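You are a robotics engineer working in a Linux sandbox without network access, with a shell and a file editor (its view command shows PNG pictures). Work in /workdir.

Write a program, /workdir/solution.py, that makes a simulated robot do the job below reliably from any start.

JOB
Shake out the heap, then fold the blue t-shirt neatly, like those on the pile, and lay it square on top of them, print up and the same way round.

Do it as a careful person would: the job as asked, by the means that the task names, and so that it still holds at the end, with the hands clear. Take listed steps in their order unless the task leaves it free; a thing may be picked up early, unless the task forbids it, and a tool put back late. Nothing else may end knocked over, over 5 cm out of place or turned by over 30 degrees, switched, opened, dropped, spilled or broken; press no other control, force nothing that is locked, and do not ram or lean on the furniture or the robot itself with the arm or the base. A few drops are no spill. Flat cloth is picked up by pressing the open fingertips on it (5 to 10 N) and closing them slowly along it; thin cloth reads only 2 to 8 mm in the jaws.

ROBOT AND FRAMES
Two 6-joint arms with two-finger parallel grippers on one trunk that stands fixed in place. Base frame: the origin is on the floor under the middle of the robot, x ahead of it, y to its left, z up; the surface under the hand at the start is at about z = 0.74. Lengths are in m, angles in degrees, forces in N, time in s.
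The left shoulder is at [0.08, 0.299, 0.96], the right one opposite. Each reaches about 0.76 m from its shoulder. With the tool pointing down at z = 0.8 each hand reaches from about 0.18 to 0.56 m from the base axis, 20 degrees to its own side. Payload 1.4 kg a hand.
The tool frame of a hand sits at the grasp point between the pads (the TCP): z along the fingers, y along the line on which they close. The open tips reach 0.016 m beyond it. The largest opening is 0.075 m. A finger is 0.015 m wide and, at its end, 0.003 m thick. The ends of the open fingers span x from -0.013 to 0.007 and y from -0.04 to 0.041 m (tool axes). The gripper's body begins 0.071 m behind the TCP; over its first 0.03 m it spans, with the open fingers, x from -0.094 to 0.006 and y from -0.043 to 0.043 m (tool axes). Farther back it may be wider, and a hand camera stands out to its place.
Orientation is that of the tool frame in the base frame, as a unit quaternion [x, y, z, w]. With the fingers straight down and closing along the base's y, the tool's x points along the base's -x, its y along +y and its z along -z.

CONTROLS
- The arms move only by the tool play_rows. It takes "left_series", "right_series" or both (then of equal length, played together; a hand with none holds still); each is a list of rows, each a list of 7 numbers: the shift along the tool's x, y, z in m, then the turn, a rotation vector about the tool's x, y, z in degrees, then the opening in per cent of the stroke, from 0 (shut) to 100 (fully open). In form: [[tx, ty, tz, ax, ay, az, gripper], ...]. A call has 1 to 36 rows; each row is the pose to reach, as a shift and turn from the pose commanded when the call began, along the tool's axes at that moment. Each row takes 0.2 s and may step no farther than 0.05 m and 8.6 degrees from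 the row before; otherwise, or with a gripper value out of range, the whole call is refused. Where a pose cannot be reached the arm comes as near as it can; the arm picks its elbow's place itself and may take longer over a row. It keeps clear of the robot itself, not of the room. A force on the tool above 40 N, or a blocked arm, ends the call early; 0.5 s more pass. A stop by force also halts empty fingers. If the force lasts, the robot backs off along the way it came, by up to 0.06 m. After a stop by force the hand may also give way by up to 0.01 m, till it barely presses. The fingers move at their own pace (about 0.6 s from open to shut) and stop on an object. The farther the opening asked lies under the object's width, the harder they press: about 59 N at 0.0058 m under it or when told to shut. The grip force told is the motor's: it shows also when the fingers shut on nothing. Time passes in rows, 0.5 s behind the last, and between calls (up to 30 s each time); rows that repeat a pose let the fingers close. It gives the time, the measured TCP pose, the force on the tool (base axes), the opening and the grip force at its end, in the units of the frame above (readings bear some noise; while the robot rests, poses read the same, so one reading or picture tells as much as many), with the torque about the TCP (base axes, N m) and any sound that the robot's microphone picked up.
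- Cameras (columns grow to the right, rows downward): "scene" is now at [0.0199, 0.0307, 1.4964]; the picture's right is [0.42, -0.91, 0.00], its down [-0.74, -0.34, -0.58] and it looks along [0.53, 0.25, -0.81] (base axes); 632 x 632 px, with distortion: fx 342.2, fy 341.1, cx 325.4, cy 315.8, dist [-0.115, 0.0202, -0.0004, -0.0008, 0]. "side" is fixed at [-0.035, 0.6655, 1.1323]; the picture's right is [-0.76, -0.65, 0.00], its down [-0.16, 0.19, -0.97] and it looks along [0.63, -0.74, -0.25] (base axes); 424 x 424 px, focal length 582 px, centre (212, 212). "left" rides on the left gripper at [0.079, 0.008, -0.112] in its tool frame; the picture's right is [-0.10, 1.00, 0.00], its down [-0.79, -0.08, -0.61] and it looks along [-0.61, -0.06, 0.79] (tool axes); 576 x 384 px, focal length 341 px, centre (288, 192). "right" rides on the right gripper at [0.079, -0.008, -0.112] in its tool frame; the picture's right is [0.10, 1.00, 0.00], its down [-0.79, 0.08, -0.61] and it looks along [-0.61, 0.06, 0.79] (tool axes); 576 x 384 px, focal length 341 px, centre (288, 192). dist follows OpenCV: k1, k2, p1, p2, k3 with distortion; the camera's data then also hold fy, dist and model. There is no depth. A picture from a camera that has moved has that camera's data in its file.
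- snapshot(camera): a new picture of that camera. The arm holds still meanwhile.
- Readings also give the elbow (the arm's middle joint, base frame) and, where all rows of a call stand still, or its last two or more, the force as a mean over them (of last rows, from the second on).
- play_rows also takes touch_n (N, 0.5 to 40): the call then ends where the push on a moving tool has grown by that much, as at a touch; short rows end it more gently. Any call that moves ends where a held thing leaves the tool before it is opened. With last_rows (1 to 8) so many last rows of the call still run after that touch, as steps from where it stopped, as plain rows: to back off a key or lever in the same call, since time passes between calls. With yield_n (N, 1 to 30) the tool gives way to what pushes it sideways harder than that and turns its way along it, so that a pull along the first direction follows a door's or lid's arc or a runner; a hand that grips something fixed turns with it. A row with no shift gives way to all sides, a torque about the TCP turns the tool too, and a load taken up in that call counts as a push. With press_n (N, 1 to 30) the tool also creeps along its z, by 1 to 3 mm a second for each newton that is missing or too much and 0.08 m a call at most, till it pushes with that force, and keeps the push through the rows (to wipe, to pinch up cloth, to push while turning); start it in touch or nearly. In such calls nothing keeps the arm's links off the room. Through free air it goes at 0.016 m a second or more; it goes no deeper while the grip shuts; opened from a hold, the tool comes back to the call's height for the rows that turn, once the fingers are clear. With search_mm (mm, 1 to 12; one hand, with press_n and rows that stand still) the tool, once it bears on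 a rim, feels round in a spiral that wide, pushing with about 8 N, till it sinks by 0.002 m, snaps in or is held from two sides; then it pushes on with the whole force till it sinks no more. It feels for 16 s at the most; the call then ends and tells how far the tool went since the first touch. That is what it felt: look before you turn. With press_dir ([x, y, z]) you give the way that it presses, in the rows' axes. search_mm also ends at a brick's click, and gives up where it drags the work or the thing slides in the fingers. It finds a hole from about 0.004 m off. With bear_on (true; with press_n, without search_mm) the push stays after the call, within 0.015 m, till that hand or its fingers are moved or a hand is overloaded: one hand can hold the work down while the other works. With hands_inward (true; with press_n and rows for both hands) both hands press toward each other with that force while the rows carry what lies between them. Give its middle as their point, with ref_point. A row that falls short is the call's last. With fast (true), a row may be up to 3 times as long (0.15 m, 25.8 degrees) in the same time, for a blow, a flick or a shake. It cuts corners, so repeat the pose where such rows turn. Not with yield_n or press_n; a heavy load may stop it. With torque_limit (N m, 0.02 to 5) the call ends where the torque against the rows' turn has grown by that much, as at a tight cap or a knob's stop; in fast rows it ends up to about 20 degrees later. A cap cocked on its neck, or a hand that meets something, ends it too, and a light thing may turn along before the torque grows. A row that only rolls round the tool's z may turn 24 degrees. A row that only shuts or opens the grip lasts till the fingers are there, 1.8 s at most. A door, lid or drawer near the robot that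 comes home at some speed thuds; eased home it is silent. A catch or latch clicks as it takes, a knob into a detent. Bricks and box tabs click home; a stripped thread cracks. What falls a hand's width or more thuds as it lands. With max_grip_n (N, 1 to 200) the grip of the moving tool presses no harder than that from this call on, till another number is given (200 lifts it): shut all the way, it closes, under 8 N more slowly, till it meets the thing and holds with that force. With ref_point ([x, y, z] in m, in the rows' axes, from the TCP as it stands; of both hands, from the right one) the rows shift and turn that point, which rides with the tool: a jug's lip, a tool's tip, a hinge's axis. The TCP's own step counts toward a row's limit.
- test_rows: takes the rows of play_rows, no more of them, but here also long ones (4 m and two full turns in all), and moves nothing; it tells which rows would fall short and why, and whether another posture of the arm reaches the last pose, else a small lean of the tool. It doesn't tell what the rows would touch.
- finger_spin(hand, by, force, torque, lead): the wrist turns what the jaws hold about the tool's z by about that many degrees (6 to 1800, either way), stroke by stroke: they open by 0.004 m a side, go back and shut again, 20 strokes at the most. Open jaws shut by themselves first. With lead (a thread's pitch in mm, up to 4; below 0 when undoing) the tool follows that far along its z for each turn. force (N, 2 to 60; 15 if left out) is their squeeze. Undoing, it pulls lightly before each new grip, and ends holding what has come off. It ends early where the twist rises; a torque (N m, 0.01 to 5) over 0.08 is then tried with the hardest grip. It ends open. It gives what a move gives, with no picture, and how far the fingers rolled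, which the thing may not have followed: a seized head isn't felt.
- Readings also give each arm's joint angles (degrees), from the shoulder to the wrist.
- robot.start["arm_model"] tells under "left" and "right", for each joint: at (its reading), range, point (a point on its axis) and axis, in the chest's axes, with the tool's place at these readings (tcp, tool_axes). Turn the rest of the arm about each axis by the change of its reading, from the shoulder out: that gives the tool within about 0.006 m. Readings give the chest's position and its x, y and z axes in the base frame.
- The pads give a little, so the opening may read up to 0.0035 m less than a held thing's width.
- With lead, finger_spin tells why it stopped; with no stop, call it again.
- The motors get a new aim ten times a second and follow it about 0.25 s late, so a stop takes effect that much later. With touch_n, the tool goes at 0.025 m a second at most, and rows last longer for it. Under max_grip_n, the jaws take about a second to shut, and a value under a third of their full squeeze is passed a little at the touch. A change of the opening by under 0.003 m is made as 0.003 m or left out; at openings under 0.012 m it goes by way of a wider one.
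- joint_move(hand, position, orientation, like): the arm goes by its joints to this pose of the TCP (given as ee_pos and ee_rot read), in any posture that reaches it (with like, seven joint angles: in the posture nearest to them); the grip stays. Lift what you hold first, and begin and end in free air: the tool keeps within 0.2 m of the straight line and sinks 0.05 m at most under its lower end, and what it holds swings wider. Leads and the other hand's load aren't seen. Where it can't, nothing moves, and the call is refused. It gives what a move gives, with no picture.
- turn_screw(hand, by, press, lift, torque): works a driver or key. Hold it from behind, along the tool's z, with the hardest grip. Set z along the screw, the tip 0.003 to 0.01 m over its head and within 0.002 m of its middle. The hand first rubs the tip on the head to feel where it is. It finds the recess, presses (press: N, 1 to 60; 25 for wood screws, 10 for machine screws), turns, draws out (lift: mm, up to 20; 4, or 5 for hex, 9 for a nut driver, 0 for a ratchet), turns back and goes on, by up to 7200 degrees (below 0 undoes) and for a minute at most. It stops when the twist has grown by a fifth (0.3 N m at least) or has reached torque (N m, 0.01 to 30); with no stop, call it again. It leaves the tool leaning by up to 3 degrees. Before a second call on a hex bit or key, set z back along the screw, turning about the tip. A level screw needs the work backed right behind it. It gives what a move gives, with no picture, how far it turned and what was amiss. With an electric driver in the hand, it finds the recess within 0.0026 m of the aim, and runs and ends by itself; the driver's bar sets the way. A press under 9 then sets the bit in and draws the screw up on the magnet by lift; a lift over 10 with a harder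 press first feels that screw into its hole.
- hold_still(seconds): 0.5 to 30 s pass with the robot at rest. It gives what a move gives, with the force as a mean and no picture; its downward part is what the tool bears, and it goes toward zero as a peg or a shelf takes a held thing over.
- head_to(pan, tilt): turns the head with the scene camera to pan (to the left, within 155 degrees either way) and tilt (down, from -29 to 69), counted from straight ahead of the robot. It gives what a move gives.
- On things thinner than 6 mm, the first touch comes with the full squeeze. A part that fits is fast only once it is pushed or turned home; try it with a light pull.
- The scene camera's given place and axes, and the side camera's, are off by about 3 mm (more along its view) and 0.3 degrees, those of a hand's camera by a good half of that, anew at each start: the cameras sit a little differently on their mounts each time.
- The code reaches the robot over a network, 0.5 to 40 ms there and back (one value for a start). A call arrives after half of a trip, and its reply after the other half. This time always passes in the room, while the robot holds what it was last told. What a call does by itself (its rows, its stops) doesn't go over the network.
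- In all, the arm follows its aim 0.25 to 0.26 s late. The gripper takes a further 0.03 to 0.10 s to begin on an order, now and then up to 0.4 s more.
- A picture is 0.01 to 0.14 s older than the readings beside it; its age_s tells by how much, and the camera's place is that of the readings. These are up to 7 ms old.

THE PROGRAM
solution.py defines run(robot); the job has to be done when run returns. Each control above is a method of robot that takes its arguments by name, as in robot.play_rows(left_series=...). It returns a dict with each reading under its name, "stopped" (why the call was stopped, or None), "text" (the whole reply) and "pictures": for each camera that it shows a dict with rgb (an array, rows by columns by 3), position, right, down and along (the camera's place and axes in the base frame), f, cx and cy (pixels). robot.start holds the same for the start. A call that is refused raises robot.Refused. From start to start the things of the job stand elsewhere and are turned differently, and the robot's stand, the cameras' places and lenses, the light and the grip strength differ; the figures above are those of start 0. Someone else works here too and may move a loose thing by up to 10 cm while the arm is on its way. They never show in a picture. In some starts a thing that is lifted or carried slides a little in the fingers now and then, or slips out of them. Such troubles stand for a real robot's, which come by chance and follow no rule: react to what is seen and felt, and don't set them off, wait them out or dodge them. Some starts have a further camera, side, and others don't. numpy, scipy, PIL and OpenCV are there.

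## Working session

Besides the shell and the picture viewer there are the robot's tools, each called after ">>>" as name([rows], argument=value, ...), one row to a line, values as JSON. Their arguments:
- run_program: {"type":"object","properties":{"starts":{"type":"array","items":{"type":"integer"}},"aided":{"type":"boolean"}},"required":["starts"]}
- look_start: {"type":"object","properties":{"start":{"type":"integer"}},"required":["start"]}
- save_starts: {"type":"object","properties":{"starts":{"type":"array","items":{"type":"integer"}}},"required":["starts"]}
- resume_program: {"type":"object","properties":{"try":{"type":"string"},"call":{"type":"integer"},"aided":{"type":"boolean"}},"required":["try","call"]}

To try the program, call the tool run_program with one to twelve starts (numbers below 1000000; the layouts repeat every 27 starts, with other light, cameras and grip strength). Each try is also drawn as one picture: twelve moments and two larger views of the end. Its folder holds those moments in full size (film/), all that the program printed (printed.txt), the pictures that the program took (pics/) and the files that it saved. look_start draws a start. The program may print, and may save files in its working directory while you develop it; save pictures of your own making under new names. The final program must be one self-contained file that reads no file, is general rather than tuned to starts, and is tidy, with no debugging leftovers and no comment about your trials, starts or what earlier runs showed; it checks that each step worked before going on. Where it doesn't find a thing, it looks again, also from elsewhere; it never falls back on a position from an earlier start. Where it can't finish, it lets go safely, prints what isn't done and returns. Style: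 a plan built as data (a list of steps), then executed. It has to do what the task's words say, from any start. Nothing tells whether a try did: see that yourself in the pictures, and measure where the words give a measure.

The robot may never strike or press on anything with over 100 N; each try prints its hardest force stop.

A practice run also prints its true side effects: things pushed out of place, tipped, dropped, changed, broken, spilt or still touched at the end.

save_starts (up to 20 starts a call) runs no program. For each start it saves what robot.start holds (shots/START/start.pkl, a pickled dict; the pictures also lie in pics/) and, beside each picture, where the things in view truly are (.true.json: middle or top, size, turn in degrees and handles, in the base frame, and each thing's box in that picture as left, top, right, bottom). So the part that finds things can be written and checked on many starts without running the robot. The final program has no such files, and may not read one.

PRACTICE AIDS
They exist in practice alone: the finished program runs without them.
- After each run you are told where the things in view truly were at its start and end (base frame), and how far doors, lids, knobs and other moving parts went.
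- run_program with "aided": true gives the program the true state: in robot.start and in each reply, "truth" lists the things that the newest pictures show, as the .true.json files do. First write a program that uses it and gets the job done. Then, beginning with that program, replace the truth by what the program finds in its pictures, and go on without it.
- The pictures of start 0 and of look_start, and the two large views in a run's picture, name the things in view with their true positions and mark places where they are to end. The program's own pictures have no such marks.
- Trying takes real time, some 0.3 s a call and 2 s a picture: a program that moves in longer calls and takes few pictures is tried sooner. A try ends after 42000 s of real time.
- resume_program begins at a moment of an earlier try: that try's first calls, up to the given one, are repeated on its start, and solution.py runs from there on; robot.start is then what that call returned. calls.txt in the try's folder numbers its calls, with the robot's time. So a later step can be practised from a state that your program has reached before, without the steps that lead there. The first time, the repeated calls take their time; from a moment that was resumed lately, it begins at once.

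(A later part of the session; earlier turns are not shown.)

```bash
cd /workdir && cat dev/p2_see.py
```

```text
# ---------------------------------------------------------------- seeing

CELL, CORNER, CELLS = 0.002, np.array([0.1, -0.7]), (500, 750)
GRID = CORNER + CELL * np.stack(np.indices(CELLS), axis=-1)


def project(camera, points):
    """Pixel columns and rows of points in the base frame."""
    ray = np.asarray(points, float) - camera["position"]
    depth = np.maximum(ray @ camera["along"], 1e-3)
    x, y = ray @ camera["right"] / depth, ray @ camera["down"] / depth
    k1, k2, p1, p2, k3 = camera.get("dist", np.zeros(5))
    r2 = np.minimum(x * x + y * y, 4.0)
    scale = 1 + r2 * (k1 + r2 * (k2 + r2 * k3))
    x, y = x * scale + 2 * p1 * x * y + p2 * (r2 + 2 * x * x), y * scale + p1 * (r2 + 2 * y * y) + 2 * p2 * x * y
    return np.stack([camera["f"] * x + camera["cx"], camera.get("fy", camera["f"]) * y + camera["cy"]], axis=-1)


def sample(camera, points):
    pixels = project(camera, points).astype(np.float32)
    picture = cv2.GaussianBlur(np.ascontiguousarray(camera["rgb"]).astype(np.float32), (0, 0), 0.6)
    return cv2.remap(picture, pixels[..., 0], pixels[..., 1], cv2.INTER_LINEAR)


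def white_balance(camera):
    """Gains that give the green table top its standard colour."""
    colours = sample(camera, np.dstack([GRID, np.full(CELLS, TABLE)])[100:340:4, 250:600:4]).reshape(-1, 3)
    greens = colours[(colours[:, 1] > colours[:, 0]) & (colours[:, 1] > 1.05 * colours[:, 2])]
    return np.array([120.0, 148.0, 118.0]) / np.median(greens, axis=0) if len(greens) > 200 else np.ones(3)


def colours_in(picture, darkest=35):
    """Masks of blue cloth, yellow print, white and green table top."""
    r, g, b = np.moveaxis(picture, -1, 0)
    return {"blue": (b > 1.04 * g) & (b > 1.28 * r) & (b > 22),
            "yellow": (r > 1.5 * b) & (g > 1.45 * b) & (r > 0.82 * g) & (r > 80),
            "white": (g < 1.1 * r) & (np.minimum(np.minimum(r, g), b) > 105),
            "green": (g > 1.1 * r) & (g > 1.06 * b) & (g > darkest)}


def colours_at(camera, points):
    return colours_in(sample(camera, points) * white_balance(camera))


def from_above(camera, z):
    return colours_at(camera, np.dstack([GRID, np.full(CELLS, z)]))


def disc(radius):
    size = 2 * round(radius / CELL) + 1
    return cv2.getStructuringElement(cv2.MORPH_ELLIPSE, (size, size))


def morph(mask, operation, radius):
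    return cv2.morphologyEx(mask.astype(np.uint8), operation, disc(radius)) > 0


def area(mask):
    return mask.sum() * CELL**2


def patches(mask, least=0.002):
    """The connected parts of a mask with at least this area, largest first, their holes filled."""
    labels, count = ndimage.label(mask)
    sizes = np.bincount(labels.ravel(), minlength=count + 1)[1:] * CELL**2
    return [ndimage.binary_fill_holes(labels == k + 1) for k in np.argsort(-sizes) if sizes[k] >= least]


def hull(mask):
    filled = np.zeros(CELLS, np.uint8)
    cv2.fillConvexPoly(filled, cv2.convexHull(cv2.findNonZero(mask.astype(np.uint8))), 1)
    return filled > 0


class Shape:
    """A region of the table as seen from above."""

    def __init__(self, mask):
        self.mask, self.points, self.area = mask, GRID[mask], area(mask)
        inside, outside = (cv2.distanceTransform(m.astype(np.uint8), cv2.DIST_L2, 5) for m in (mask, ~mask))
        self.field = CELL * np.where(mask, inside - 0.5, 0.5 - outside)
        contours = cv2.findContours(mask.astype(np.uint8), cv2.RETR_EXTERNAL, cv2.CHAIN_APPROX_NONE)[0]
        self.outline = CORNER + CELL * max(contours, key=len)[:, 0, ::-1]  # has the region on its left

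    def depth(self, points):
        """How far inside the region points lie; below zero outside."""
        cells = (np.asarray(points) - CORNER) / CELL
        return ndimage.map_coordinates(self.field, cells.reshape(-1, 2).T, order=1, mode="nearest").reshape(cells.shape[:-1])

    def tip_at(self, point, radius=0.042):
        """A place to pinch, just inside the outline at a point."""
        return self.points[np.linalg.norm(self.points - point, axis=1) < radius].mean(axis=0)

    def tip_near(self, point):
        return self.tip_at(self.outline[np.argmin(np.linalg.norm(self.outline - point, axis=1))])

    def tip_toward(self, angle):
        return self.tip_at(self.points[np.argmax(self.points @ unit(angle))])

    def far_cuff(self, angle):
        """A cuff at the far end toward a heading, known by the armpit's notch beside it, or None.

        Returns its corner, and 1 if the shoulder goes on to the left from there, else -1.
        """
        cover = cv2.filter2D(self.mask.astype(np.float32), -1, disc(0.032) / disc(0.032).sum())
        bulge = 0.52 - cover[tuple(np.round((self.outline - CORNER) / CELL).astype(int).T)]
        short = (self.outline @ unit(angle)).max() - self.outline @ unit(angle)
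        found = []
        for k in np.flatnonzero((bulge == ndimage.maximum_filter1d(bulge, 25, mode="wrap")) & (bulge > 0.07) & (short < 0.04)):
            near = (k + np.arange(-90, 91)) % len(bulge)
            apart = np.linalg.norm(self.outline[near] - self.outline[k], axis=1)
            notch = (0.01 - bulge[near]).clip(0, 0.16) * (short[near] < 0.17) * np.exp(-((apart - 0.11) / 0.05) ** 2)
            found.append((min(bulge[k], 0.2) * notch.max(), k, 1 if np.argmax(notch) < 90 else -1))
        score, k, side = max(found, default=(0, 0, 0))
        log("  cuff score %.4f" % score, self.outline[k], side)  # DEV
        return (self.outline[k], side) if score > 0.009 else None

    def collar(self, frame):
        """The dip between the collar's two peaks near a frame's origin, or None."""
        outs, downs = np.arange(-0.12, 0.121, 0.002), np.arange(-0.05, 0.08, 0.001)
        top = downs[-1] - 0.001 * (self.depth(frame.at(np.stack(np.meshgrid(downs, outs), axis=-1))) / CELL + 0.5).clip(0, 1).sum(axis=1)
        peaks = ((np.roll(top, 8) + np.roll(top, -8)) / 2 - top).clip(max=0.016) * (np.abs(outs) < 0.103)
        pairs = 0.8 * np.minimum(peaks[:, None], peaks) + 0.1 * (peaks[:, None] + peaks) - 8 * (outs - outs[:, None] - 0.103) ** 2
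        middle = sum(np.unravel_index(np.argmax(pairs), pairs.shape)) // 2
        log("  collar %.1f" % (1000 * pairs.max()), top[middle], outs[middle])  # DEV
        return frame.at((top[middle], outs[middle])) if pairs.max() > 0.004 else None

    def inside_edges(self, frame, along, inset):
        """For each hand the point that lies so far inside its edge of the region, at one place along a frame."""
        own = frame.own(self.points)
        across = own[np.abs(own[:, 0] - along) < 0.015, 1]
        return {"left": frame.at((along, across.max() - inset)), "right": frame.at((along, across.min() + inset))}

    def inside_top(self, frame, out, inset):
        """The point that lies so far inside the region's upper end, at one place across a frame."""
        own = frame.own(self.points)
        return frame.at((own[np.abs(own[:, 1] - out) < 0.004, 0].min() + inset, out))

    def template(self, frame, least):
        """The part of the outline that lies beyond a point of a frame, along both its axes."""
        own = frame.own(self.outline[::10])
        return Template(*[pair for pair in zip(own, own[1:]) if np.all(pair[0] > least)])

    def box(self, near_angle):
        """Middle, heading and size of the rectangle that fits best, turned about like near_angle."""
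        angles = near_angle + np.arange(-45, 45, 0.5)
        spans = [np.percentile(to_local(0, angle, self.outline), [4, 96], axis=0) for angle in angles]
        gaps = [np.abs(to_local(0, angle, self.outline)[:, None] - span).min(axis=(1, 2)).clip(max=0.01).mean()
                for angle, span in zip(angles, spans)]
        best = int(np.argmin(gaps))
        return to_base(0, angles[best], spans[best].mean(axis=0)), angles[best], spans[best][1] - spans[best][0] + CELL


class Cloth(Shape):
    """A shirt as seen from above, with the middle of the sun in its print if that shows."""

    def __init__(self, mask, colours, z):
        super().__init__(mask)
        sun = morph(colours["yellow"] & mask, cv2.MORPH_CLOSE, 0.008)
        letters = morph(colours["white"] & (self.field > 0.01) & ~morph(sun, cv2.MORPH_DILATE, 0.008), cv2.MORPH_OPEN, 0.003)
        self.sun, self.sun_area = GRID[sun].mean(axis=0) if area(sun) > 0.001 else None, area(sun)
        self.marks = {colour: (Shape(part), z) for colour, part in (("green", mask), ("yellow", sun), ("white", letters)) if part.any()}


def cloth_in(colours, free):
    """Blue cloth together with its print."""
    large_white = morph(morph(colours["white"], cv2.MORPH_OPEN, 0.022), cv2.MORPH_DILATE, 0.02)
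    ink = colours["yellow"] | (colours["white"] & free & ~large_white)
    return morph(colours["blue"] | (morph(colours["blue"] | ink, cv2.MORPH_CLOSE, 0.008) & morph(ink, cv2.MORPH_DILATE, 0.008)),
                 cv2.MORPH_OPEN, 0.003)


def sun_near(camera, near, z):
    """The middle of the print's sun on cloth at height z."""
    for sun in patches(from_above(camera, z)["yellow"] & (np.linalg.norm(GRID - near, axis=-1) < 0.1)):
        return GRID[sun].mean(axis=0)
    raise Trouble("the print is not in sight")


def slack_between(camera, left, right):
    """By how much the cloth that hangs between two points is longer than their span."""
    drop = np.arange(-0.05, 0.35, 0.003)
    colours = colours_at(camera, (left + right) / 2 - drop[:, None, None] * [0, 0, 1])
    span, sag = distance(left, right), drop[np.argmax(colours["blue"] | colours["yellow"])]
    return math.hypot(span, 2 * max(sag, 0)) - span


def reading_error(camera, tip, marks, expected):
    """Shift and turn from where fingertips are read to where they truly lie, judged by the borders of the cloth in their own camera.

    marks gives for each colour that borders on the blue its shape on the table and its height.
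    """
    def grown(mask, pixels):
        return cv2.dilate(cv2.morphologyEx(mask.astype(np.uint8), cv2.MORPH_OPEN, np.ones((7, 7))), np.ones((2 * pixels + 1,) * 2)) > 0

    def on_cloth(colour, error):
        turn = Rotation.from_rotvec(error[3:])
        eye, turned = tip + error[:3] + turn.apply(camera["position"] - tip), turn.apply(rays[colour])
        return (eye + turned * (marks[colour][1] - eye[2]) / np.minimum(turned[:, 2:], -0.05))[:, :2]

    def misfits(error, slack):
        gaps = np.concatenate([marks[colour][0].depth(on_cloth(colour, error)) / (slack - 0.002 / rays[colour][:, 2]) for colour in rays])
        return np.append(np.sign(gaps) * np.sqrt(np.log1p(gaps**2) * 60 / max(len(gaps), 150)), (error - expected) / usual)

    colours = colours_in(cv2.GaussianBlur(camera["rgb"].astype(np.float32), (0, 0), 1.2) * white_balance(camera), darkest=60)
    colours["white"] &= ~grown(colours["yellow"], 14)
    error, usual, rays = expected, np.array([0.009, 0.009, 0.008, 0.03, 0.03, 0.03]), {}
    for colour in marks:
        rows, columns = (a[::3] for a in np.nonzero(grown(colours[colour], 1) & ~grown(colours[colour], 0) & grown(colours["blue"], 10)))
        seen = camera["along"] + (np.outer(columns - camera["cx"], camera["right"]) + np.outer(rows - camera["cy"], camera["down"])) / camera["f"]
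        rays[colour] = seen / np.linalg.norm(seen, axis=1, keepdims=True)
        places = on_cloth(colour, error)
        rays[colour] = rays[colour][(np.linalg.norm(places - tip[:2], axis=1) < 0.27) & (rays[colour][:, 2] < -0.2)
                                    & (np.abs(marks[colour][0].depth(places)) < 0.05)]
    for slack in (0.008, 0.0):
        error = least_squares(misfits, error, x_scale=usual, args=(slack,), max_nfev=25).x
    log("  located", (error[:3] * 1000).round(), np.degrees(error[3:]).round(1), "cost %.0f" % (misfits(error, 0) ** 2).sum(), [len(r) for r in rays.values()])  # DEV
    reading_error.seen = {colour: on_cloth(colour, error) for colour in rays}  # DEV
    return error.clip(-3.5 * usual, 3.5 * usual)


class Table:
    """The table top, the pile on it and the free room beside the pile."""

    def __init__(self, camera):
        colours = from_above(camera, TABLE)
        greens = patches(morph(colours["green"], cv2.MORPH_OPEN, 0.004), 0.1)
        if not greens:
            raise Trouble("the table is not in sight")
        self.top = hull(greens[0])
        self.top_depth = Shape(self.top).depth
        self.pile = self.find_pile(camera)
        if self.pile is None:
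            raise Trouble("the pile is not in sight")
        taken = morph(self.top & colours["white"], cv2.MORPH_OPEN, 0.003)
        cloth = morph(cloth_in(colours, False) & self.top, cv2.MORPH_DILATE, 0.006)
        open_top = morph((colours["green"] | cloth) & self.top & ~taken, cv2.MORPH_OPEN, 0.004)
        self.board = np.all(np.abs(to_local(*self.pile, GRID) + [0.008, 0]) < BOARD / 2 + 0.004, axis=-1)
        behind_pile = np.all(np.abs(to_local(*self.pile, GRID)) < BOARD / 2 + 0.07, axis=-1) & ~colours["green"]
        self.taken = self.board | (behind_pile & hull(self.pile_seen(cloth)))
        self.free = Shape(patches(open_top | self.taken, 0.1)[0] & ~self.taken)

    def pile_seen(self, cloth):
        return min(patches(cloth, 0.015), key=lambda patch: np.linalg.norm(GRID[patch].mean(axis=0) - self.pile[0]))

    def find_pile(self, camera):
        """Middle and collar heading of the stack of blue cloth that has a white board round it, or None."""
        colours = from_above(camera, PILE_TOP - 0.021)
        for patch in patches(cloth_in(colours, False) & morph(self.top, cv2.MORPH_DILATE, 0.03), 0.03):
            rim = morph(patch, cv2.MORPH_DILATE, 0.02) & ~patch
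            sun = colours["yellow"] & patch
            if colours["white"][rim].mean() > 0.2 and area(sun) > 0.002:
                shape = Shape(patch)
                middle, angle, size = shape.box(heading(shape.points.mean(axis=0) - GRID[sun].mean(axis=0)))
                if np.all(np.abs(size - FOLDED) < 0.04):
                    return middle + 0.002 * unit(angle), angle
        return None

    def shirt(self, camera, z, thickness=0.0, behind_arms=False):
        """The loose shirt beside the pile, with its top at height z and without its sides; or None."""
        colours = from_above(camera, z)
        room = morph(self.top, cv2.MORPH_DILATE, 0.03) & ~morph(self.taken, cv2.MORPH_DILATE, 0.004)
        if thickness:
            room &= cloth_in(from_above(camera, z - 0.8 * thickness), self.free.field > 0.012)
        parts = patches(cloth_in(colours, self.free.field > 0.012) & room, 0.002 if behind_arms else 0.008)
        parts = [part for part in parts if self.top[part].mean() > 0.5]
        return Cloth(np.any(parts, axis=0) if behind_arms else parts[0], colours, z) if parts else None

    def stack(self, camera):
        """The pile together with whatever cloth lies on it, or None."""
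        colours = from_above(camera, PILE_TOP + THICKNESS)
        parts = [part for part in patches(cloth_in(colours, False), 0.02) if area(part & self.board) > 0.01]
        return Cloth(parts[0], colours, PILE_TOP + THICKNESS) if parts else None


class Template:
    """Stretches of outline that have the cloth on their left."""

    def __init__(self, *stretches):
        points, normals = [], []
        for a, b in np.array([pair for corners in stretches for pair in zip(corners, corners[1:])]):
            count = max(2, round(np.linalg.norm(b - a) / 0.012))
            points += [a + (b - a) * (k + 0.5) / count for k in range(count)]
            normals += [unit(heading(b - a) + 90)] * count
        self.points, self.inward = np.array(points), np.array(normals)

    def misfit(self, shape, placings):
        """The mean gap, each at most 0.015 m, between outline and template for rows of (x, y, angle)."""
        turn, gap = np.radians(placings[:, 2:]), 0.0
        for offset in (-0.006, 0.006):
            x, y = (self.points + offset * self.inward).T
            placed = np.stack([x * np.cos(turn) - y * np.sin(turn), x * np.sin(turn) + y * np.cos(turn)], axis=-1)
            gap = gap + np.abs(shape.depth(placings[:, None, :2] + placed) - offset) / 2
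        return np.minimum(gap, 0.015).mean(axis=1)

    def fit(self, shape, near_angle):
        """Misfit and placing of the best match that is turned about like near_angle."""
        return self.search(shape, GRID[::6, ::6][shape.field[::6, ::6] > 0.02], near_angle + np.arange(-36, 37, 6.0))

    def follow(self, shape, guess):
        """Misfit and placing of the best match close to a guess."""
        middles = guess.at(self.points.mean(axis=0)) + 0.008 * (np.array(list(np.ndindex(11, 11))) - 5)
        return self.search(shape, middles, guess.angle + np.arange(-9, 10, 3.0))

    def search(self, shape, middles, angles):
        def placings(places, turns):
            return np.vstack([np.column_stack([places - to_base(0, turn, pivot), np.full(len(places), turn)]) for turn in turns])

        pivot, found = self.points.mean(axis=0), []
        trials = placings(middles, angles)
        for best in trials[np.argsort(self.misfit(shape, trials))[:4]]:
            for size in (1.0, 1.0, 0.5, 0.5, 0.25, 0.25, 0.12):
                trials = placings(to_base(best[:2], best[2], pivot) + 0.005 * size * (np.array(list(np.ndindex(3, 3))) - 1),
                                  best[2] + 2.5 * size * np.array([-1, 0, 1]))
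                scores = self.misfit(shape, trials)
                best = trials[np.argmin(scores)]
            found.append((float(scores.min()), Placing(best[:2], best[2])))
        return min(found, key=lambda match: match[0])


class Placing:
    """Where the shirt's own coordinates (down from the collar, out to one side) lie on the table."""

    def __init__(self, origin, angle, side=1):
        self.origin, self.angle, self.side = np.array(origin), float(angle), float(side)

    def at(self, points):
        return to_base(self.origin, self.angle, np.asarray(points) * [1, self.side])

    def own(self, points):
        return to_local(self.origin, self.angle, points) * [1, self.side]

    def moved(self, down, out):
        return Placing(self.at((down, out)), self.angle, self.side)

    def toward(self, other, share):
        return Placing(self.origin + share * (other.origin - self.origin), self.angle + share * (other.angle - self.angle), self.side)


BACK_NECK, COLLAR, SEAM = (0.02, 0.0), (0.0, 0.057), (0.04, 0.152)
CUFF_TOP, CUFF_LOW, ARMPIT, HEM = (0.125, 0.262), (0.21, 0.2), (0.195, 0.17), (0.47, 0.17)
LENGTH, HALF_WIDTH = HEM
BODY = Template([(0.3, -HALF_WIDTH), (LENGTH, -HALF_WIDTH), HEM, (0.3, HALF_WIDTH)])
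SUN = (0.175, 0.0)
NEAR_PART = Template([(0.027, 0.12), COLLAR, BACK_NECK, (0.0, -0.057), (0.036, -0.14)],
                     [(0.24, -HALF_WIDTH), (LENGTH, -HALF_WIDTH), (LENGTH, 0.08)])
CREASE = 0.1
ONE_SIDE = Template([(LENGTH, -0.08), (LENGTH, 0.08)], [(0.45, CREASE), (0.04, CREASE)], [COLLAR, BACK_NECK, (0.0, -0.057)])
```

```bash
cd /workdir && cat dev/d_log.py dev/d_resume.py dev/d_tail.py dev/build.sh dev/ed.py dev/seen.py dev/shift.py; python3 dev/shift.py 047; python3 dev/judge.py 047; ls runs | tail -20; df -h . | tail -1
```

```text
import time, pickle, json, traceback
np.set_printoptions(precision=3, suppress=True, linewidth=200, legacy="1.25")
LOG = {"t0": time.time(), "n": 0, "moves": [], "looks": [], "time": 0, "limit": 900, "step": ""}
def log(*a):
    if a[0] == "STEP": LOG["step"] = a[1]; LOG["fresh"] = 1
    with open("log.txt", "a") as f: print(*a, file=f)
class TimeUp(Exception): pass
class Counting:
    def __init__(s, r): s._r = r; s.start = r.start; s.Refused = r.Refused
    def __getattr__(s, name):
        def f(**kw):
            early = LOG["step"].startswith(("shake", "spread", "bring"))
            if LOG["time"] > LOG["limit"] + (0 if early else 60 if LOG["step"].startswith(("swing", "turn it on")) else 250) and LOG.pop("fresh", 0): raise TimeUp()
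            LOG["fresh"] = 0
            o = getattr(s._r, name)(**kw); LOG["n"] += 1; LOG["last"] = o; LOG["time"] = o.get("time", LOG["time"])
            if name == "joint_move": log("  #%d joint_move" % LOG["n"], o["time"])
            return o
        return f
def log_move(arms, paths, chunk):
    r = arms.reading
    s = f"  #{LOG['n']} t={r['time']} real={time.time()-LOG['t0']:.0f} rows={len(chunk)}" + (f" STOP={r['stopped']}" if r['stopped'] else "")
    gap = min(arm_gaps(row.get('left', arms.pose['left'])[None, :6], row.get('right', arms.pose['right'])[None, :6])[0, 0] for row in chunk)
    if gap < 0.06: s += f" gap={gap:.3f}"
    for h in paths:
        s += f"\n      {h[0]} {arms.pose[h][:3]} y{arms.pose[h][3]:.0f} t{arms.pose[h][4]:.0f} b{arms.pose[h][5]:.0f} err={((arms.position(h)-arms.pose[h][:3])*1000).round().astype(int)} F={np.round(r[h+'_wrist_force']).astype(int)} w={arms.width(h)*1000:.1f}"
    extra = [l for l in r['text'].split('\n') if not l.startswith(('left_', 'right_', 'time', 'chest', 'head', 'left joints allow', 'right joints allow'))]
    if extra: s += f"\n      TEXT {extra}"
    log(s)
    LOG["moves"].append(dict(n=LOG['n'], rows=chunk, r={k: v for k, v in r.items() if k not in ('pictures', 'arm_model')}))
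    pickle.dump(LOG["moves"], open("moves.pkl", "wb"))
TAGS = ["heap", "heap", "laid", "laid", "flat", "flat", "one side", "strip", "strip", "packet", "packet", "final"]
def log_look(reply, tag=""):
    tag = tag or LOG["tag"]
    t = [t for t in reply.get("truth", []) if t["name"] == "blue t-shirt"]
    log(f"  #{LOG['n']} LOOK {tag}", *([{k: v for k, v in t[0].items() if k not in ("name", "corners")}] if t else []))
    LOG["looks"].append(dict(n=LOG['n'], tag=tag, truth=reply.get("truth"), r={k: v for k, v in reply.items() if k not in ('pictures', 'text', 'arm_model', 'truth')}))
    pickle.dump(LOG["looks"], open("looks.pkl", "wb"))




def resume(job):
    LOG["limit"] = job.arms.reading["time"]; LOG["resumed"] = 1
    job.hem_toward, job.shaken, job.layings = job.flat.angle, True, 1
    for hand in HANDS: job.errors_seen[hand] += [np.array(e) for e in SEEN[hand]]
    return len(PLAN) - 2


_run = run
def inspect(job):
    LOG["fresh"] = 0
    c = job.table.pile[0]; d = unit(heading(c - SHOULDER["left"][:2]))
    job.carry([{"left": facing("left", c - 0.14 * d, z, 50)} for z in (0.95, 0.87, 0.87, 0.87)], speed=0.5)
    job.picture("inspect", "left"); job.park()
def run(robot):
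    try: _run(robot); inspect(LOG["job"])
    except TimeUp: log("TIME UP")
    except Exception: log(traceback.format_exc()); print("CRASH")
    log("END", LOG["time"])
cd /workdir/dev; cat p0_head.py d_log.py p1_arm.py p2_see.py p3_job.py seen_now.py d_resume.py d_tail.py > ../solution.py
def sub(path, old, new, count=1):
    path='/workdir/dev/'+path; s=open(path).read(); assert s.count(old)>=1,(path,old); assert count!=1 or s.count(old)==1,(path,old,'many'); open(path,'w').write(s.replace(old,new))
def between(path, a, b, new):
    path='/workdir/dev/'+path; s=open(path).read(); i=s.index(a); j=s.index(b,i) if b else len(s); open(path,'w').write(s[:i]+new+s[j:])
"""seen.py TRY CALL: records the reading errors sighted up to a call, for resumes"""
import sys,pickle,re,json,os,numpy as np,math
sys.path.insert(0,'/workdir/dev')
from tops import looks as looks_of
from scipy.spatial.transform import Rotation
d='/workdir/runs/'+sys.argv[1]; call=int(sys.argv[2])
looks={l['n']:(l,p) for l,p in looks_of(d)}
moves=pickle.load(open(d+'/moves.pkl','rb')); seen={'left':[],'right':[]}; n=None
for line in open(d+'/log.txt'):
    m=re.match(r'\s*#(\d+) LOOK',line)
    if m: n=int(m[1])
    if n and n>call: break
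    if line.startswith('  located'):
        a,b=[np.array(x.split(),float) for x in re.findall(r'\[([^\]]*)\]',line)[:2]]
        hand=looks[n][1].split('_')[-1][:-4]
        tip=np.array([m for m in moves if m['n']<n][-1]['r'][hand+'_ee_pos'])[:2]-[0.06,0.3 if hand=='left' else -0.3]
        seen[hand].append(Rotation.from_euler('z',math.atan2(tip[1],tip[0])).inv().apply([a/1000,np.radians(b)]).ravel().round(4).tolist())
open('/workdir/dev/seen_now.py','w').write('\nSEEN = '+repr(seen)+'\n'); print({h:np.median(v,axis=0).round(3) if v else None for h,v in seen.items()})
os.system('sh /workdir/dev/build.sh')
exec(open('/workdir/dev/lab.py').read())
num=lambda s:[float(x) for x in re.findall(r'-?\d+\.?\d*(?:e-?\d+)?',s)]
for run in sys.argv[1:]:
  for d in rundirs(run):
    L={l['n']:l for l in pickle.load(open(d+'/looks.pkl','rb'))}; n=0; step=''; strip=packet=None; out=''; lastw=[]
    def lateral(ang):
        t=[t for t in (L[n]['truth'] or []) if t['name']=='blue t-shirt']
        if not t: return np.nan
        t=t[0]; return (np.array(t['neck'][:2])-np.mean(t['own_corners'][:2],0)[:2])@unit(ang+90)
    for line in open(d+'/log.txt'):
        m=re.match(r'\s*#(\d+) LOOK',line)
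        if m: n=int(m[1])
        if line.startswith('  pile'): v=num(line); pile=(np.array(v[:2]),v[2])
        if line.startswith('STEP'):
            if 'turn it round' in line and 'half' in step: out+='shift %3.0f strip %.0f packet %s %.0f'%(1000*(lateral(packet[2])-l0),strip[2],np.array(packet[:2]),packet[2])
            if 'on the pile' in line and 'on the pile' not in step:
                out+=' -> %s %.0f gap %.0f w'%(np.array(packet[:2]),packet[2],1000*(to_local(*pile,to_base(np.array(packet[:2]),packet[2],(0.06,-0.105)))[1]-0.1075))
            step=line
            if 'half' in line: l0=lateral(strip[2]); out+='\n%s L%2d '%(d[-3:],int(d.split('start')[-1])%27)
        if line.startswith('  strip'): strip=num(line)
        if line.startswith('  packet'): packet=num(line)
        if ' w=' in line: lastw=(lastw+[line.split('w=')[1].strip()])[-2:]
        if 'LOOK scooped' in line: out+=' '+'/'.join(lastw)
        if 'STOP=' in line and 'pile' in step: out+=' STOP'+re.search(r'row (\d+) \((.)',line).expand(r'\1\2')
    print(out,end='')

243 L 0 shift  13 strip -64 packet [0.528 0.021] -75 -> [0.443 0.122] -14 gap 196 w 6.1/7.7
245 L 2 shift  12 strip -68 packet [0.519 0.004] -72 -> [0.433 0.097] -9 gap 192 w 5.1/7.5
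246 L 3 shift  -3 strip -68 packet [0.536 0.01 ] -87 -> [0.445 0.134] -7 gap 188 w 6.8/7.6
248 L 5 shift  27 strip -62 packet [0.535 0.033] -71 -> [0.461 0.121] -9 gap 175 w STOP3r 6.5/7.7
251 L 8 shift   5 strip -48 packet [0.486 0.068] -55 -> [0.412 0.118] -4 gap 146 w 6.8/6.5
252 L 9 shift  41 strip -63 packet [0.531 0.022] -79 -> [0.453 0.128] -12 gap 201 w 6.0/4.3 6.3/7.7
254 L11 shift  19 strip -64 packet [0.529 0.031] -72 -> [0.45 0.12] -6 gap 178 w 7.2/6.8
256 L13 shift   7 strip -50 packet [0.512 0.105] -56 -> [0.444 0.168] -9 gap 189 w 4.2/7.0 4.5/7.0 4.8/7.4
258 L15 shift   9 strip -48 packet [0.566 0.078] -50 -> [0.494 0.125] -5 gap 145 w 4.4/6.8 4.8/8.0
260 L17 shift  -5 strip -62 packet [0.534 0.036] -66 -> [0.454 0.11 ] -9 gap 170 w 7.3/7.2
263 L20 shift   0 strip -62 packet [0.558 0.005] -62 -> [0.485 0.068] -14 gap 142 w STOP6r STOP5r STOP4r STOP4r STOP3r
263 L20 shift   3 strip -69 packet [ 0.529 -0.006] -79 -> [0.444 0.096] -18 gap 167 w 8.3/7.4
268 L25 shift -15 strip -46 packet [0.537 0.072] -38 -> [0.478 0.103] -10 gap 111 w STOP8l 6.9/7.4047_start243
   packet sides [212 201 231 214] high 38
   packet sides [212 202 231 207] high 37
   placed held corners [[-94, -117], [-117, 98], [101, -74], [81, 110]] neck [106  28] hem [[103, 57], [86, -25]] high 47 mean 16
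   placed held corners [[-94, -117], [-117, 98], [100, -74], [81, 110]] neck [106  28] hem [[103, 57], [86, -24]] high 46 mean 16
   placed held corners [[-96, -117], [-117, 98], [107, -89], [81, 110]] neck [104  28] hem [[103, 57], [86, -28]] high 42 mean 15
   placed held corners [[-96, -117], [-118, 98], [107, -89], [85, 112]] neck [104  27] hem [[104, 57], [86, -28]] high 38 mean 15
   final corners [[-96, -117], [-118, 98], [107, -89], [85, 112]] neck [104  27] hem [[104, 57], [86, -28]] high 38 mean 15
047_start245
   packet sides [214 197 230 213] high 39
   packet sides [218 198 234 207] high 37
   placed held corners [[-105, -102], [-120, 111], [98, -80], [92, 105]] neck [104  17] hem [[105, 61], [88, -54]] high 40 mean 15
   placed held corners [[-105, -102], [-120, 111], [98, -80], [92, 105]] neck [104  17] hem [[105, 61], [88, -55]] high 40 mean 15
   placed held corners [[-107, -103], [-120, 111], [98, -85], [93, 104]] neck [103  16] hem [[106, 61], [89, -59]] high 42 mean 16
   placed held corners [[-107, -103], [-121, 111], [98, -85], [90, 108]] neck [102  19] hem [[105, 61], [89, -58]] high 42 mean 16
   final corners [[-107, -103], [-121, 111], [98, -85], [90, 108]] neck [102  19] hem [[105, 61], [89, -58]] high 42 mean 16
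047_start246
   packet sides [226 194 213 201] high 39
   packet sides [228 199 217 195] high 33
   placed held corners [[-91, -119], [-116, 93], [113, -87], [97, 97]] neck [115   6] hem [[99, 63], [87, -22]] high 39 mean 14
   placed held corners [[-92, -119], [-115, 93], [116, -92], [97, 96]] neck [117   7] hem [[99, 63], [85, -22]] high 41 mean 14
   placed held corners [[-92, -119], [-118, 92], [116, -92], [101, 97]] neck [118   8] hem [[99, 63], [85, -22]] high 41 mean 15
   final corners [[-92, -119], [-118, 92], [116, -92], [101, 97]] neck [118   8] hem [[99, 63], [85, -22]] high 41 mean 15
047_start248
   packet sides [210 195 223 202] high 45
   packet sides [208 196 228 203] high 45
   final corners [[-67, 313], [-51, 516], [137, 276], [172, 469]] neck [157 397] hem [[172, 425], [140, 345]] high -8 mean -40
   placed held corners [[-83, -115], [-115, 96], [99, -95], [89, 108]] neck [110  20] hem [[65, 60], [107, -34]] high 44 mean 15
   placed held corners [[-84, -114], [-115, 96], [101, -97], [90, 108]] neck [112  22] hem [[65, 60], [107, -34]] high 43 mean 15
   placed held corners [[-84, -114], [-116, 97], [101, -95], [88, 114]] neck [112  26] hem [[64, 62], [106, -32]] high 43 mean 16
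   final corners [[-84, -114], [-116, 97], [101, -95], [88, 114]] neck [112  26] hem [[64, 62], [106, -32]] high 43 mean 16
047_start251
   packet sides [157 243 196 241] high 39
   packet sides [241 160 238 194] high 39
   placed held corners [[-110, -103], [-116, 98], [108, -1], [103, 79]] neck [108  -1] hem [[85, 47], [54, -12]] high 99 mean 24
   placed held corners [[-114, -107], [-115, 98], [80, -96], [104, 79]] neck [114  -5] hem [[85, 46], [57, -14]] high 46 mean 14
   placed held corners [[-113, -106], [-116, 97], [81, -96], [106, 81]] neck [113  -4] hem [[84, 49], [57, -14]] high 46 mean 15
   final corners [[-118, -107], [-115, 97], [121, -89], [104, 77]] neck [113 -16] hem [[85, 48], [57, -18]] high 35 mean 14
047_start252
   packet sides [212 207 231 203] high 44
   packet sides [214 209 232 193] high 41
   final corners [[-120, 312], [-128, 509], [84, 318], [96, 505]] neck [ 87 438] hem [[104, 456], [79, 371]] high -14 mean -39
   placed held corners [[-87, -108], [-113, 94], [93, -71], [95, 87]] neck [91 20] hem [[74, 56], [93, -23]] high 53 mean 17
   placed held corners [[-91, -108], [-113, 94], [107, -85], [95, 87]] neck [92 20] hem [[74, 55], [99, -30]] high 47 mean 17
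   placed held corners [[-91, -108], [-115, 94], [107, -85], [93, 97]] neck [94 20] hem [[74, 56], [99, -30]] high 47 mean 18
   final corners [[-91, -108], [-115, 94], [107, -85], [93, 97]] neck [94 20] hem [[74, 56], [99, -30]] high 47 mean 18
047_start254
   packet sides [211 199 216 211] high 45
   packet sides [212 198 222 208] high 44
   placed held corners [[-99, -111], [-103, 102], [104, -98], [93, 111]] neck [112   9] hem [[80, 59], [94, -42]] high 39 mean 15
   placed held corners [[-96, -112], [-104, 101], [106, -98], [93, 113]] neck [113  12] hem [[79, 62], [97, -38]] high 39 mean 15
   placed held corners [[-98, -110], [-104, 103], [106, -98], [95, 118]] neck [116  15] hem [[81, 62], [96, -39]] high 40 mean 16
   final corners [[-98, -110], [-104, 103], [106, -98], [95, 118]] neck [116  15] hem [[81, 62], [96, -39]] high 40 mean 16
047_start256
   packet sides [188 228 203 218] high 37
   packet sides [189 228 202 218] high 37
   packet sides [218 194 227 199] high 36
   final corners [[-120, 438], [11, 264], [171, 378], [42, 559]] neck [103 307] hem [[120, 348], [51, 329]] high -17 mean -39
   final corners [[-120, 436], [12, 264], [171, 381], [39, 562]] neck [104 309] hem [[121, 353], [53, 332]] high -16 mean -39
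   placed held corners [[-115, -78], [-96, 117], [115, -20], [121, 82]] neck [116 -15] hem [[104, 32], [67, -29]] high 112 mean 28
   placed held corners [[-115, -87], [-96, 117], [78, -112], [122, 83]] neck [120 -18] hem [[105, 33], [75, -43]] high 59 mean 16
   placed held corners [[-115, -87], [-98, 117], [77, -112], [120, 90]] neck [121 -12] hem [[104, 36], [76, -42]] high 59 mean 16
   final corners [[-120, -86], [-98, 117], [77, -115], [120, 81]] neck [117 -22] hem [[104, 36], [76, -44]] high 49 mean 14
047_start258
   packet sides [182 224 196 233] high 47
   packet sides [236 188 220 193] high 44
   final corners [[-29, 411], [86, 207], [241, 295], [149, 494]] neck [157 238] hem [[178, 277], [116, 259]] high -10 mean -39
   placed held corners [[-125, -50], [-82, 104], [16, -107], [88, 73]] neck [ 96 -11] hem [[-58, -127], [68, -29]] high 91 mean 28
   placed held corners [[-83, -105], [-98, 100], [57, -72], [97, 71]] neck [105 -17] hem [[-44, -108], [75, -32]] high 91 mean 27
   placed held corners [[-64, -130], [-101, 97], [78, -88], [95, 72]] neck [105 -16] hem [[-41, -109], [78, -44]] high 70 mean 20
   placed held corners [[-66, -128], [-101, 99], [76, -90], [98, 86]] neck [104 -14] hem [[-43, -109], [78, -46]] high 69 mean 20
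   final corners [[-131, -103], [-102, 100], [103, -97], [99, 80]] neck [104 -22] hem [[-42, -107], [72, -66]] high 40 mean 14
047_start260
   packet sides [219 199 218 203] high 45
   packet sides [220 203 224 199] high 44
   placed held corners [[-118, -98], [-114, 108], [103, -80], [93, 105]] neck [102  -5] hem [[81, 64], [84, -35]] high 37 mean 14
   placed held corners [[-121, -97], [-116, 108], [106, -76], [92, 105]] neck [102  -4] hem [[81, 63], [84, -35]] high 44 mean 15
   placed held corners [[-121, -97], [-117, 109], [107, -75], [94, 108]] neck [102  -1] hem [[81, 63], [85, -34]] high 44 mean 15
   final corners [[-121, -97], [-117, 109], [107, -75], [94, 108]] neck [102  -1] hem [[81, 63], [85, -34]] high 44 mean 15
047_start263
   packet sides [218 195 214 199] high 44
   packet sides [221 200 213 194] high 41
   final corners [[-106, 296], [-63, 485], [109, 245], [145, 442]] neck [138 344] hem [[142, 385], [106, 334]] high -12 mean -40
   final corners [[-110, 299], [-71, 489], [106, 252], [138, 450]] neck [133 351] hem [[136, 392], [100, 341]] high -12 mean -40
   packet sides [225 203 226 205] high 38
   packet sides [225 205 232 199] high 39
   placed held corners [[-93, -111], [-116, 93], [114, -75], [75, 117]] neck [107  17] hem [[102, 52], [110, -28]] high 36 mean 14
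   placed held corners [[-93, -111], [-116, 94], [117, -79], [75, 117]] neck [106  17] hem [[102, 52], [109, -27]] high 44 mean 16
   placed held corners [[-93, -111], [-117, 94], [118, -79], [80, 118]] neck [108  17] hem [[102, 52], [109, -27]] high 44 mean 16
   final corners [[-93, -111], [-117, 94], [118, -79], [80, 118]] neck [108  17] hem [[102, 52], [109, -27]] high 44 mean 16
047_start268
   packet sides [224 195 234 205] high 38
   packet sides [225 197 235 190] high 36
   final corners [[-5, 178], [-97, 381], [178, 252], [76, 463]] neck [ 83 200] hem [[119, 250], [38, 219]] high -18 mean -40
   placed held corners [[-105, -84], [-100, 118], [83, -30], [111, 94]] neck [105  15] hem [[86, 42], [74, -10]] high 102 mean 26
   placed held corners [[-114, -92], [-107, 109], [75, -43], [102, 78]] neck [100   2] hem [[70, 32], [63, -24]] high 101 mean 26
   placed held corners [[-114, -92], [-107, 109], [75, -43], [102, 78]] neck [99  2] hem [[70, 32], [63, -24]] high 101 mean 26
   placed held corners [[-107, -108], [-107, 109], [99, -100], [102, 78]] neck [112  -6] hem [[71, 31], [86, -48]] high 69 mean 16
   placed held corners [[-108, -108], [-107, 109], [99, -100], [103, 80]] neck [113  -5] hem [[72, 32], [86, -48]] high 69 mean 16
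   final corners [[-110, -108], [-107, 109], [102, -97], [103, 80]] neck [112 -11] hem [[72, 32], [86, -48]] high 39 mean 14
042_start238
042_start239
042_start240
042_start241
043_start231
044_start239
045_start239
046_start231
047_start243
047_start245
047_start246
047_start248
047_start251
047_start252
047_start254
047_start256
047_start258
047_start260
047_start263
047_start268
/dev/vda        252G  7.7G   74G  10% /
```

```bash
cd /workdir && for d in runs/047_* runs/042_*; do echo -n "$d: "; awk '/STEP lay it on the pile/{p=1; printf " | "} /STEP/{if($0 !~ /on the pile/) p=0} p && /^      l .* w=/{sub(/.*w=/,""); if ($0+0<15) printf "%s/", $0} p && /^      r .* w=/{sub(/.*w=/,""); if ($0+0<15) printf "%s ", $0}' $d/log.txt; echo; done; cat dev/lab.py | head -60; cat dev/all.py; ls runs/047_start258; head -20 runs/047_start258/calls.txt
```

```text
runs/047_start243:  | 6.1/7.7 6.1/7.7 4.8/7.7 4.8/7.7 4.8/7.4 4.8/7.4 4.8/7.4 4.8/7.4 7.4 7.4 4.8/4.8/
runs/047_start245:  | 5.1/7.5 5.1/7.5 5.1/7.5 5.1/7.5 4.8/7.5 4.8/7.5 4.8/7.5 4.8/7.5 7.5 7.5 7.5 4.8/4.8/4.8/
runs/047_start246:  | 6.8/7.6 6.8/7.6 6.8/7.6 6.8/7.2 6.5/7.2 6.5/7.2 6.5/7.2 6.5/7.2 7.2 7.2 7.2 7.2 6.5/6.5/
runs/047_start248:  |  | 6.5/7.7 6.5/7.7 6.5/7.7 6.5/7.7 6.2/7.7 6.2/7.7 6.2/7.7 6.2/7.7 7.7 7.7 7.7 6.2/
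runs/047_start251:  | 7.2/6.5 6.8/6.5 6.8/6.5 6.8/6.1 6.8/6.1 6.8/6.1 6.8/6.8/6.8/6.8/6.8/0.0 0.0 0.0 0.0 0.0 0.0 0.0 0.0 0.0 0.0 0.0 0.0 
runs/047_start252:  | 6.0/4.3 6.0/6.0/4.3  | 6.3/7.7 6.3/7.7 6.3/7.5 6.3/7.5 6.3/7.5 6.3/7.5 6.3/7.5 6.3/7.5 7.5 7.5 7.5 6.3/6.3/
runs/047_start254:  | 7.2/6.8 7.2/6.8 7.2/6.8 7.2/6.8 7.2/6.8 7.2/6.8 7.2/6.8 7.2/6.8 6.8 6.8 6.8/
runs/047_start256:  | 4.2/7.0 4.2/7.0  | 4.5/7.0 4.5/7.0  | 4.8/7.4 4.8/7.4 4.5/7.0 4.5/7.0 4.5/7.0 4.5/7.0 4.5/4.5/4.5/4.5/4.5/0.0 0.0 0.0 0.0 0.0 0.0 0.0 0.0 0.0 0.0 0.0 0.0 
runs/047_start258:  | 4.4/6.8 4.4/6.8  | 4.8/8.0 4.8/8.0 4.8/7.6 4.8/7.6 4.8/7.4 4.8/7.4 4.8/4.8/4.8/7.4 4.8/7.4 4.8/7.2 4.8/7.2 4.8/4.8/4.8/4.8/4.8/0.0 0.0 0.0 0.0 0.0 0.0 0.0 0.0 0.0 0.0 0.0 0.0 
runs/047_start260:  | 7.3/7.2 7.3/7.2 7.3/7.0 7.2/7.0 7.2/7.0 7.2/7.0 7.2/7.0 7.2/7.0 7.0 7.0 7.0 7.2/7.2/
runs/047_start263:  |  |  |  |  |  | 8.3/7.4 8.3/7.4 8.2/7.4 8.2/7.4 8.0/7.4 8.0/7.4 5.4/7.4 5.4/7.4 5.4/7.4 5.4/7.4 7.4 5.4/5.4/
runs/047_start268:  |  | 6.7/7.4 6.9/7.4 6.7/7.2 6.7/7.0 6.7/6.9 6.7/6.9 6.7/6.7/6.7/6.7/6.7/7.0 6.7/7.0 6.7/6.9 6.7/6.9 6.7/6.7/6.7/6.7/0.0 0.0 0.0 0.0 0.0 0.0 0.0 0.0 0.0 0.0 0.0 0.0 
runs/042_start215:  | 7.0/6.5 7.0/6.5 7.0/6.5 7.0/6.5 6.8/6.5 6.8/6.5 6.8/6.5 6.8/6.5 6.8/6.5 6.5 6.5 6.5 6.8/6.8/
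runs/042_start217: 
runs/042_start220:  | 7.0/7.6 7.0/7.6 7.0/7.6 7.0/7.6 7.0/7.6 7.0/7.6 7.0/7.6 6.8/7.6 7.6 7.6 7.0/7.0/7.0/
runs/042_start224:  | 4.6/6.5 4.6/6.5  | 6.8/7.2 6.8/7.2 6.8/7.2 6.8/7.2 6.8/7.2 6.8/7.2 6.8/6.8/6.8/6.8/6.8/
runs/042_start226: 
runs/042_start229: 
runs/042_start231:  | 7.9/4.7 7.9/4.7  | 7.9/6.8 7.9/6.8 7.9/6.8 7.6/6.5 7.6/6.5 7.6/6.5 7.6/7.6/7.6/7.6/7.6/7.6/
runs/042_start235: 
runs/042_start238:  | 6.7/7.0 7.0/7.0 6.7/7.0 6.7/7.0 6.7/7.0 6.7/7.0 6.7/7.0 6.7/7.0 7.0 7.0 7.0 7.0 6.7/6.7/
runs/042_start239:  | 7.0/6.8 7.0/6.8 7.0/6.8 7.0/6.8 7.0/6.6 7.0/6.6 7.0/7.0/7.0/7.0/
runs/042_start240: 
runs/042_start241:  | 5.0/6.4 5.0/5.0/6.4  | 5.0/6.2 5.0/6.2 5.0/4.8 4.9/4.8 4.9/4.6 4.9/4.6 4.9/4.9/4.9/4.6 4.9/4.6 4.9/4.6 4.9/4.6 4.9/4.9/4.9/4.9/
import sys,time; sys.path.insert(0,'/workdir/dev')
from tops import looks,sheet,rundirs,glob,pickle,os,re
import geo
def load(p):
    cam=geo.load(p); return {a:(np.array(b) if isinstance(b,list) else b) for a,b in cam.items()}
exec(''.join(open('/workdir/dev/'+f).read() for f in ('p0_head.py','p1_arm.py','p2_see.py')))
def log(*a): LAST[:]=a
LAST=[]
np.set_printoptions(precision=3,suppress=True,linewidth=200)
class Canvas:
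    def __init__(s,cam,xr=(0.14,0.86),yr=(-0.22,0.62),res=0.0026,z=0.744,text=''):
        s.im=geo.top(cam,xr=xr,yr=yr,res=res,grid=False,z=z); s.xr,s.yr,s.res=xr,yr,res; s.row=14
        if text: s.text(text)
    def px(s,q): q=np.asarray(q); return np.stack([(s.yr[1]-q[...,1])/s.res,(s.xr[1]-q[...,0])/s.res],-1).round().astype(np.int32)
    def line(s,Q,c,closed=False): cv2.polylines(s.im,[s.px(Q)],closed,c,1,cv2.LINE_AA)
    def dot(s,q,c,r=3): cv2.circle(s.im,tuple(map(int,s.px(np.asarray(q)[:2]))),r,c,-1)
    def text(s,t,c=(255,255,0)): cv2.putText(s.im,t,(3,s.row),0,0.45,c,1,cv2.LINE_AA); s.row+=15
    def truth(s,l):
        t=[t for t in (l['truth'] or []) if t['name']=='blue t-shirt']
        if t:
            for q,c in zip(t[0]['own_corners']+[t[0]['neck']],[(255,0,0),(255,128,0),(0,255,255),(255,255,255),(255,0,255)]): s.dot(q,c)
"""all.py RUN starts: the last stages, one row per try"""
exec(open('/workdir/dev/fin.py').read().split("if __name__")[0])
tags=sys.argv[2].split(','); S=int(os.environ.get('S',300)); ims=[]
for run in sys.argv[3:]:
    d='/workdir/runs/'+(run if '_' in run else sys.argv[1]+'_start'+run); P=pile_truth(d)
    LL=looks(d)
    if os.environ.get('LAST'): LL=sorted({l['tag']+p[-9:]:(l,p) for l,p in LL}.values(),key=lambda x:x[0]['n'])
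    for l,p in LL:
        tag=l['tag']; name=p.split('_')[-1][:-4]
        if (tag if name=='scene' else tag+':'+('side' if name=='side' else 'hand')) not in tags: continue
        cam=load(p); t=[t for t in (l['truth'] or []) if t['name']=='blue t-shirt']
        if name in HANDS: im=cv2.resize(cam["rgb"][:,96:480],(S,S),interpolation=cv2.INTER_AREA)
        elif name=='side' or tag in('hanging','draping'): im=crop(cam,t[0]['centre'] if t else [*(P[0]+0.12*unit(P[1])),0.95] if tag=='hanging' else [*P[0],0.8],0.3 if tag=='draping' else 0.2,S)[0]
        else:
            c,half,z=(P[0],0.17,0.812) if tag in('final','placed held') else (t[0]['centre'] if t else [0.44,0.1],0.33 if tag in('laid','line') else 0.27 if tag!='flat' else 0.31,0.748)
            cv=Canvas(cam,(c[0]-half,c[0]+half),(c[1]-half,c[1]+half),2*half/S,z); 
            if tag in('final','placed held'): cv.line(to_base(*P,np.array([[1,1],[1,-1],[-1,-1],[-1,1]])*FOLDED/2),(0,190,0),True)
            cv.truth(l); im=cv2.resize(cv.im,(S,S))
        im=np.clip(im*1.35,0,255).astype(np.uint8); cv2.putText(im,f"{run} #{l['n']} {tag}",(3,14),0,0.45,(255,255,0),1,cv2.LINE_AA); ims.append(im)
sheet(ims,min(len(ims),int(os.environ.get('C',6))))
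calls.txt
film
film.png
log.txt
looks.pkl
moves.pkl
pics
printed.txt
solution.py
1 1.9 s play_rows
2 2.7 s joint_move
3 3.4 s joint_move
4 4.8 s head_to
5 4.8 s snapshot
6 5.3 s snapshot
7 7.4 s play_rows
8 10.6 s play_rows
9 12.8 s play_rows
10 14.6 s play_rows
11 18.1 s play_rows
12 19.7 s play_rows
13 21.6 s play_rows
14 21.6 s snapshot
15 23.2 s play_rows
16 26.2 s play_rows
17 28.1 s play_rows
18 29.9 s play_rows
19 33.5 s play_rows
20 35.1 s play_rows
```

```bash
cd /workdir && S=400 C=4 python3 dev/all.py 047 "strip,packet,scooped" 256 258
```

```text
(no output)
```

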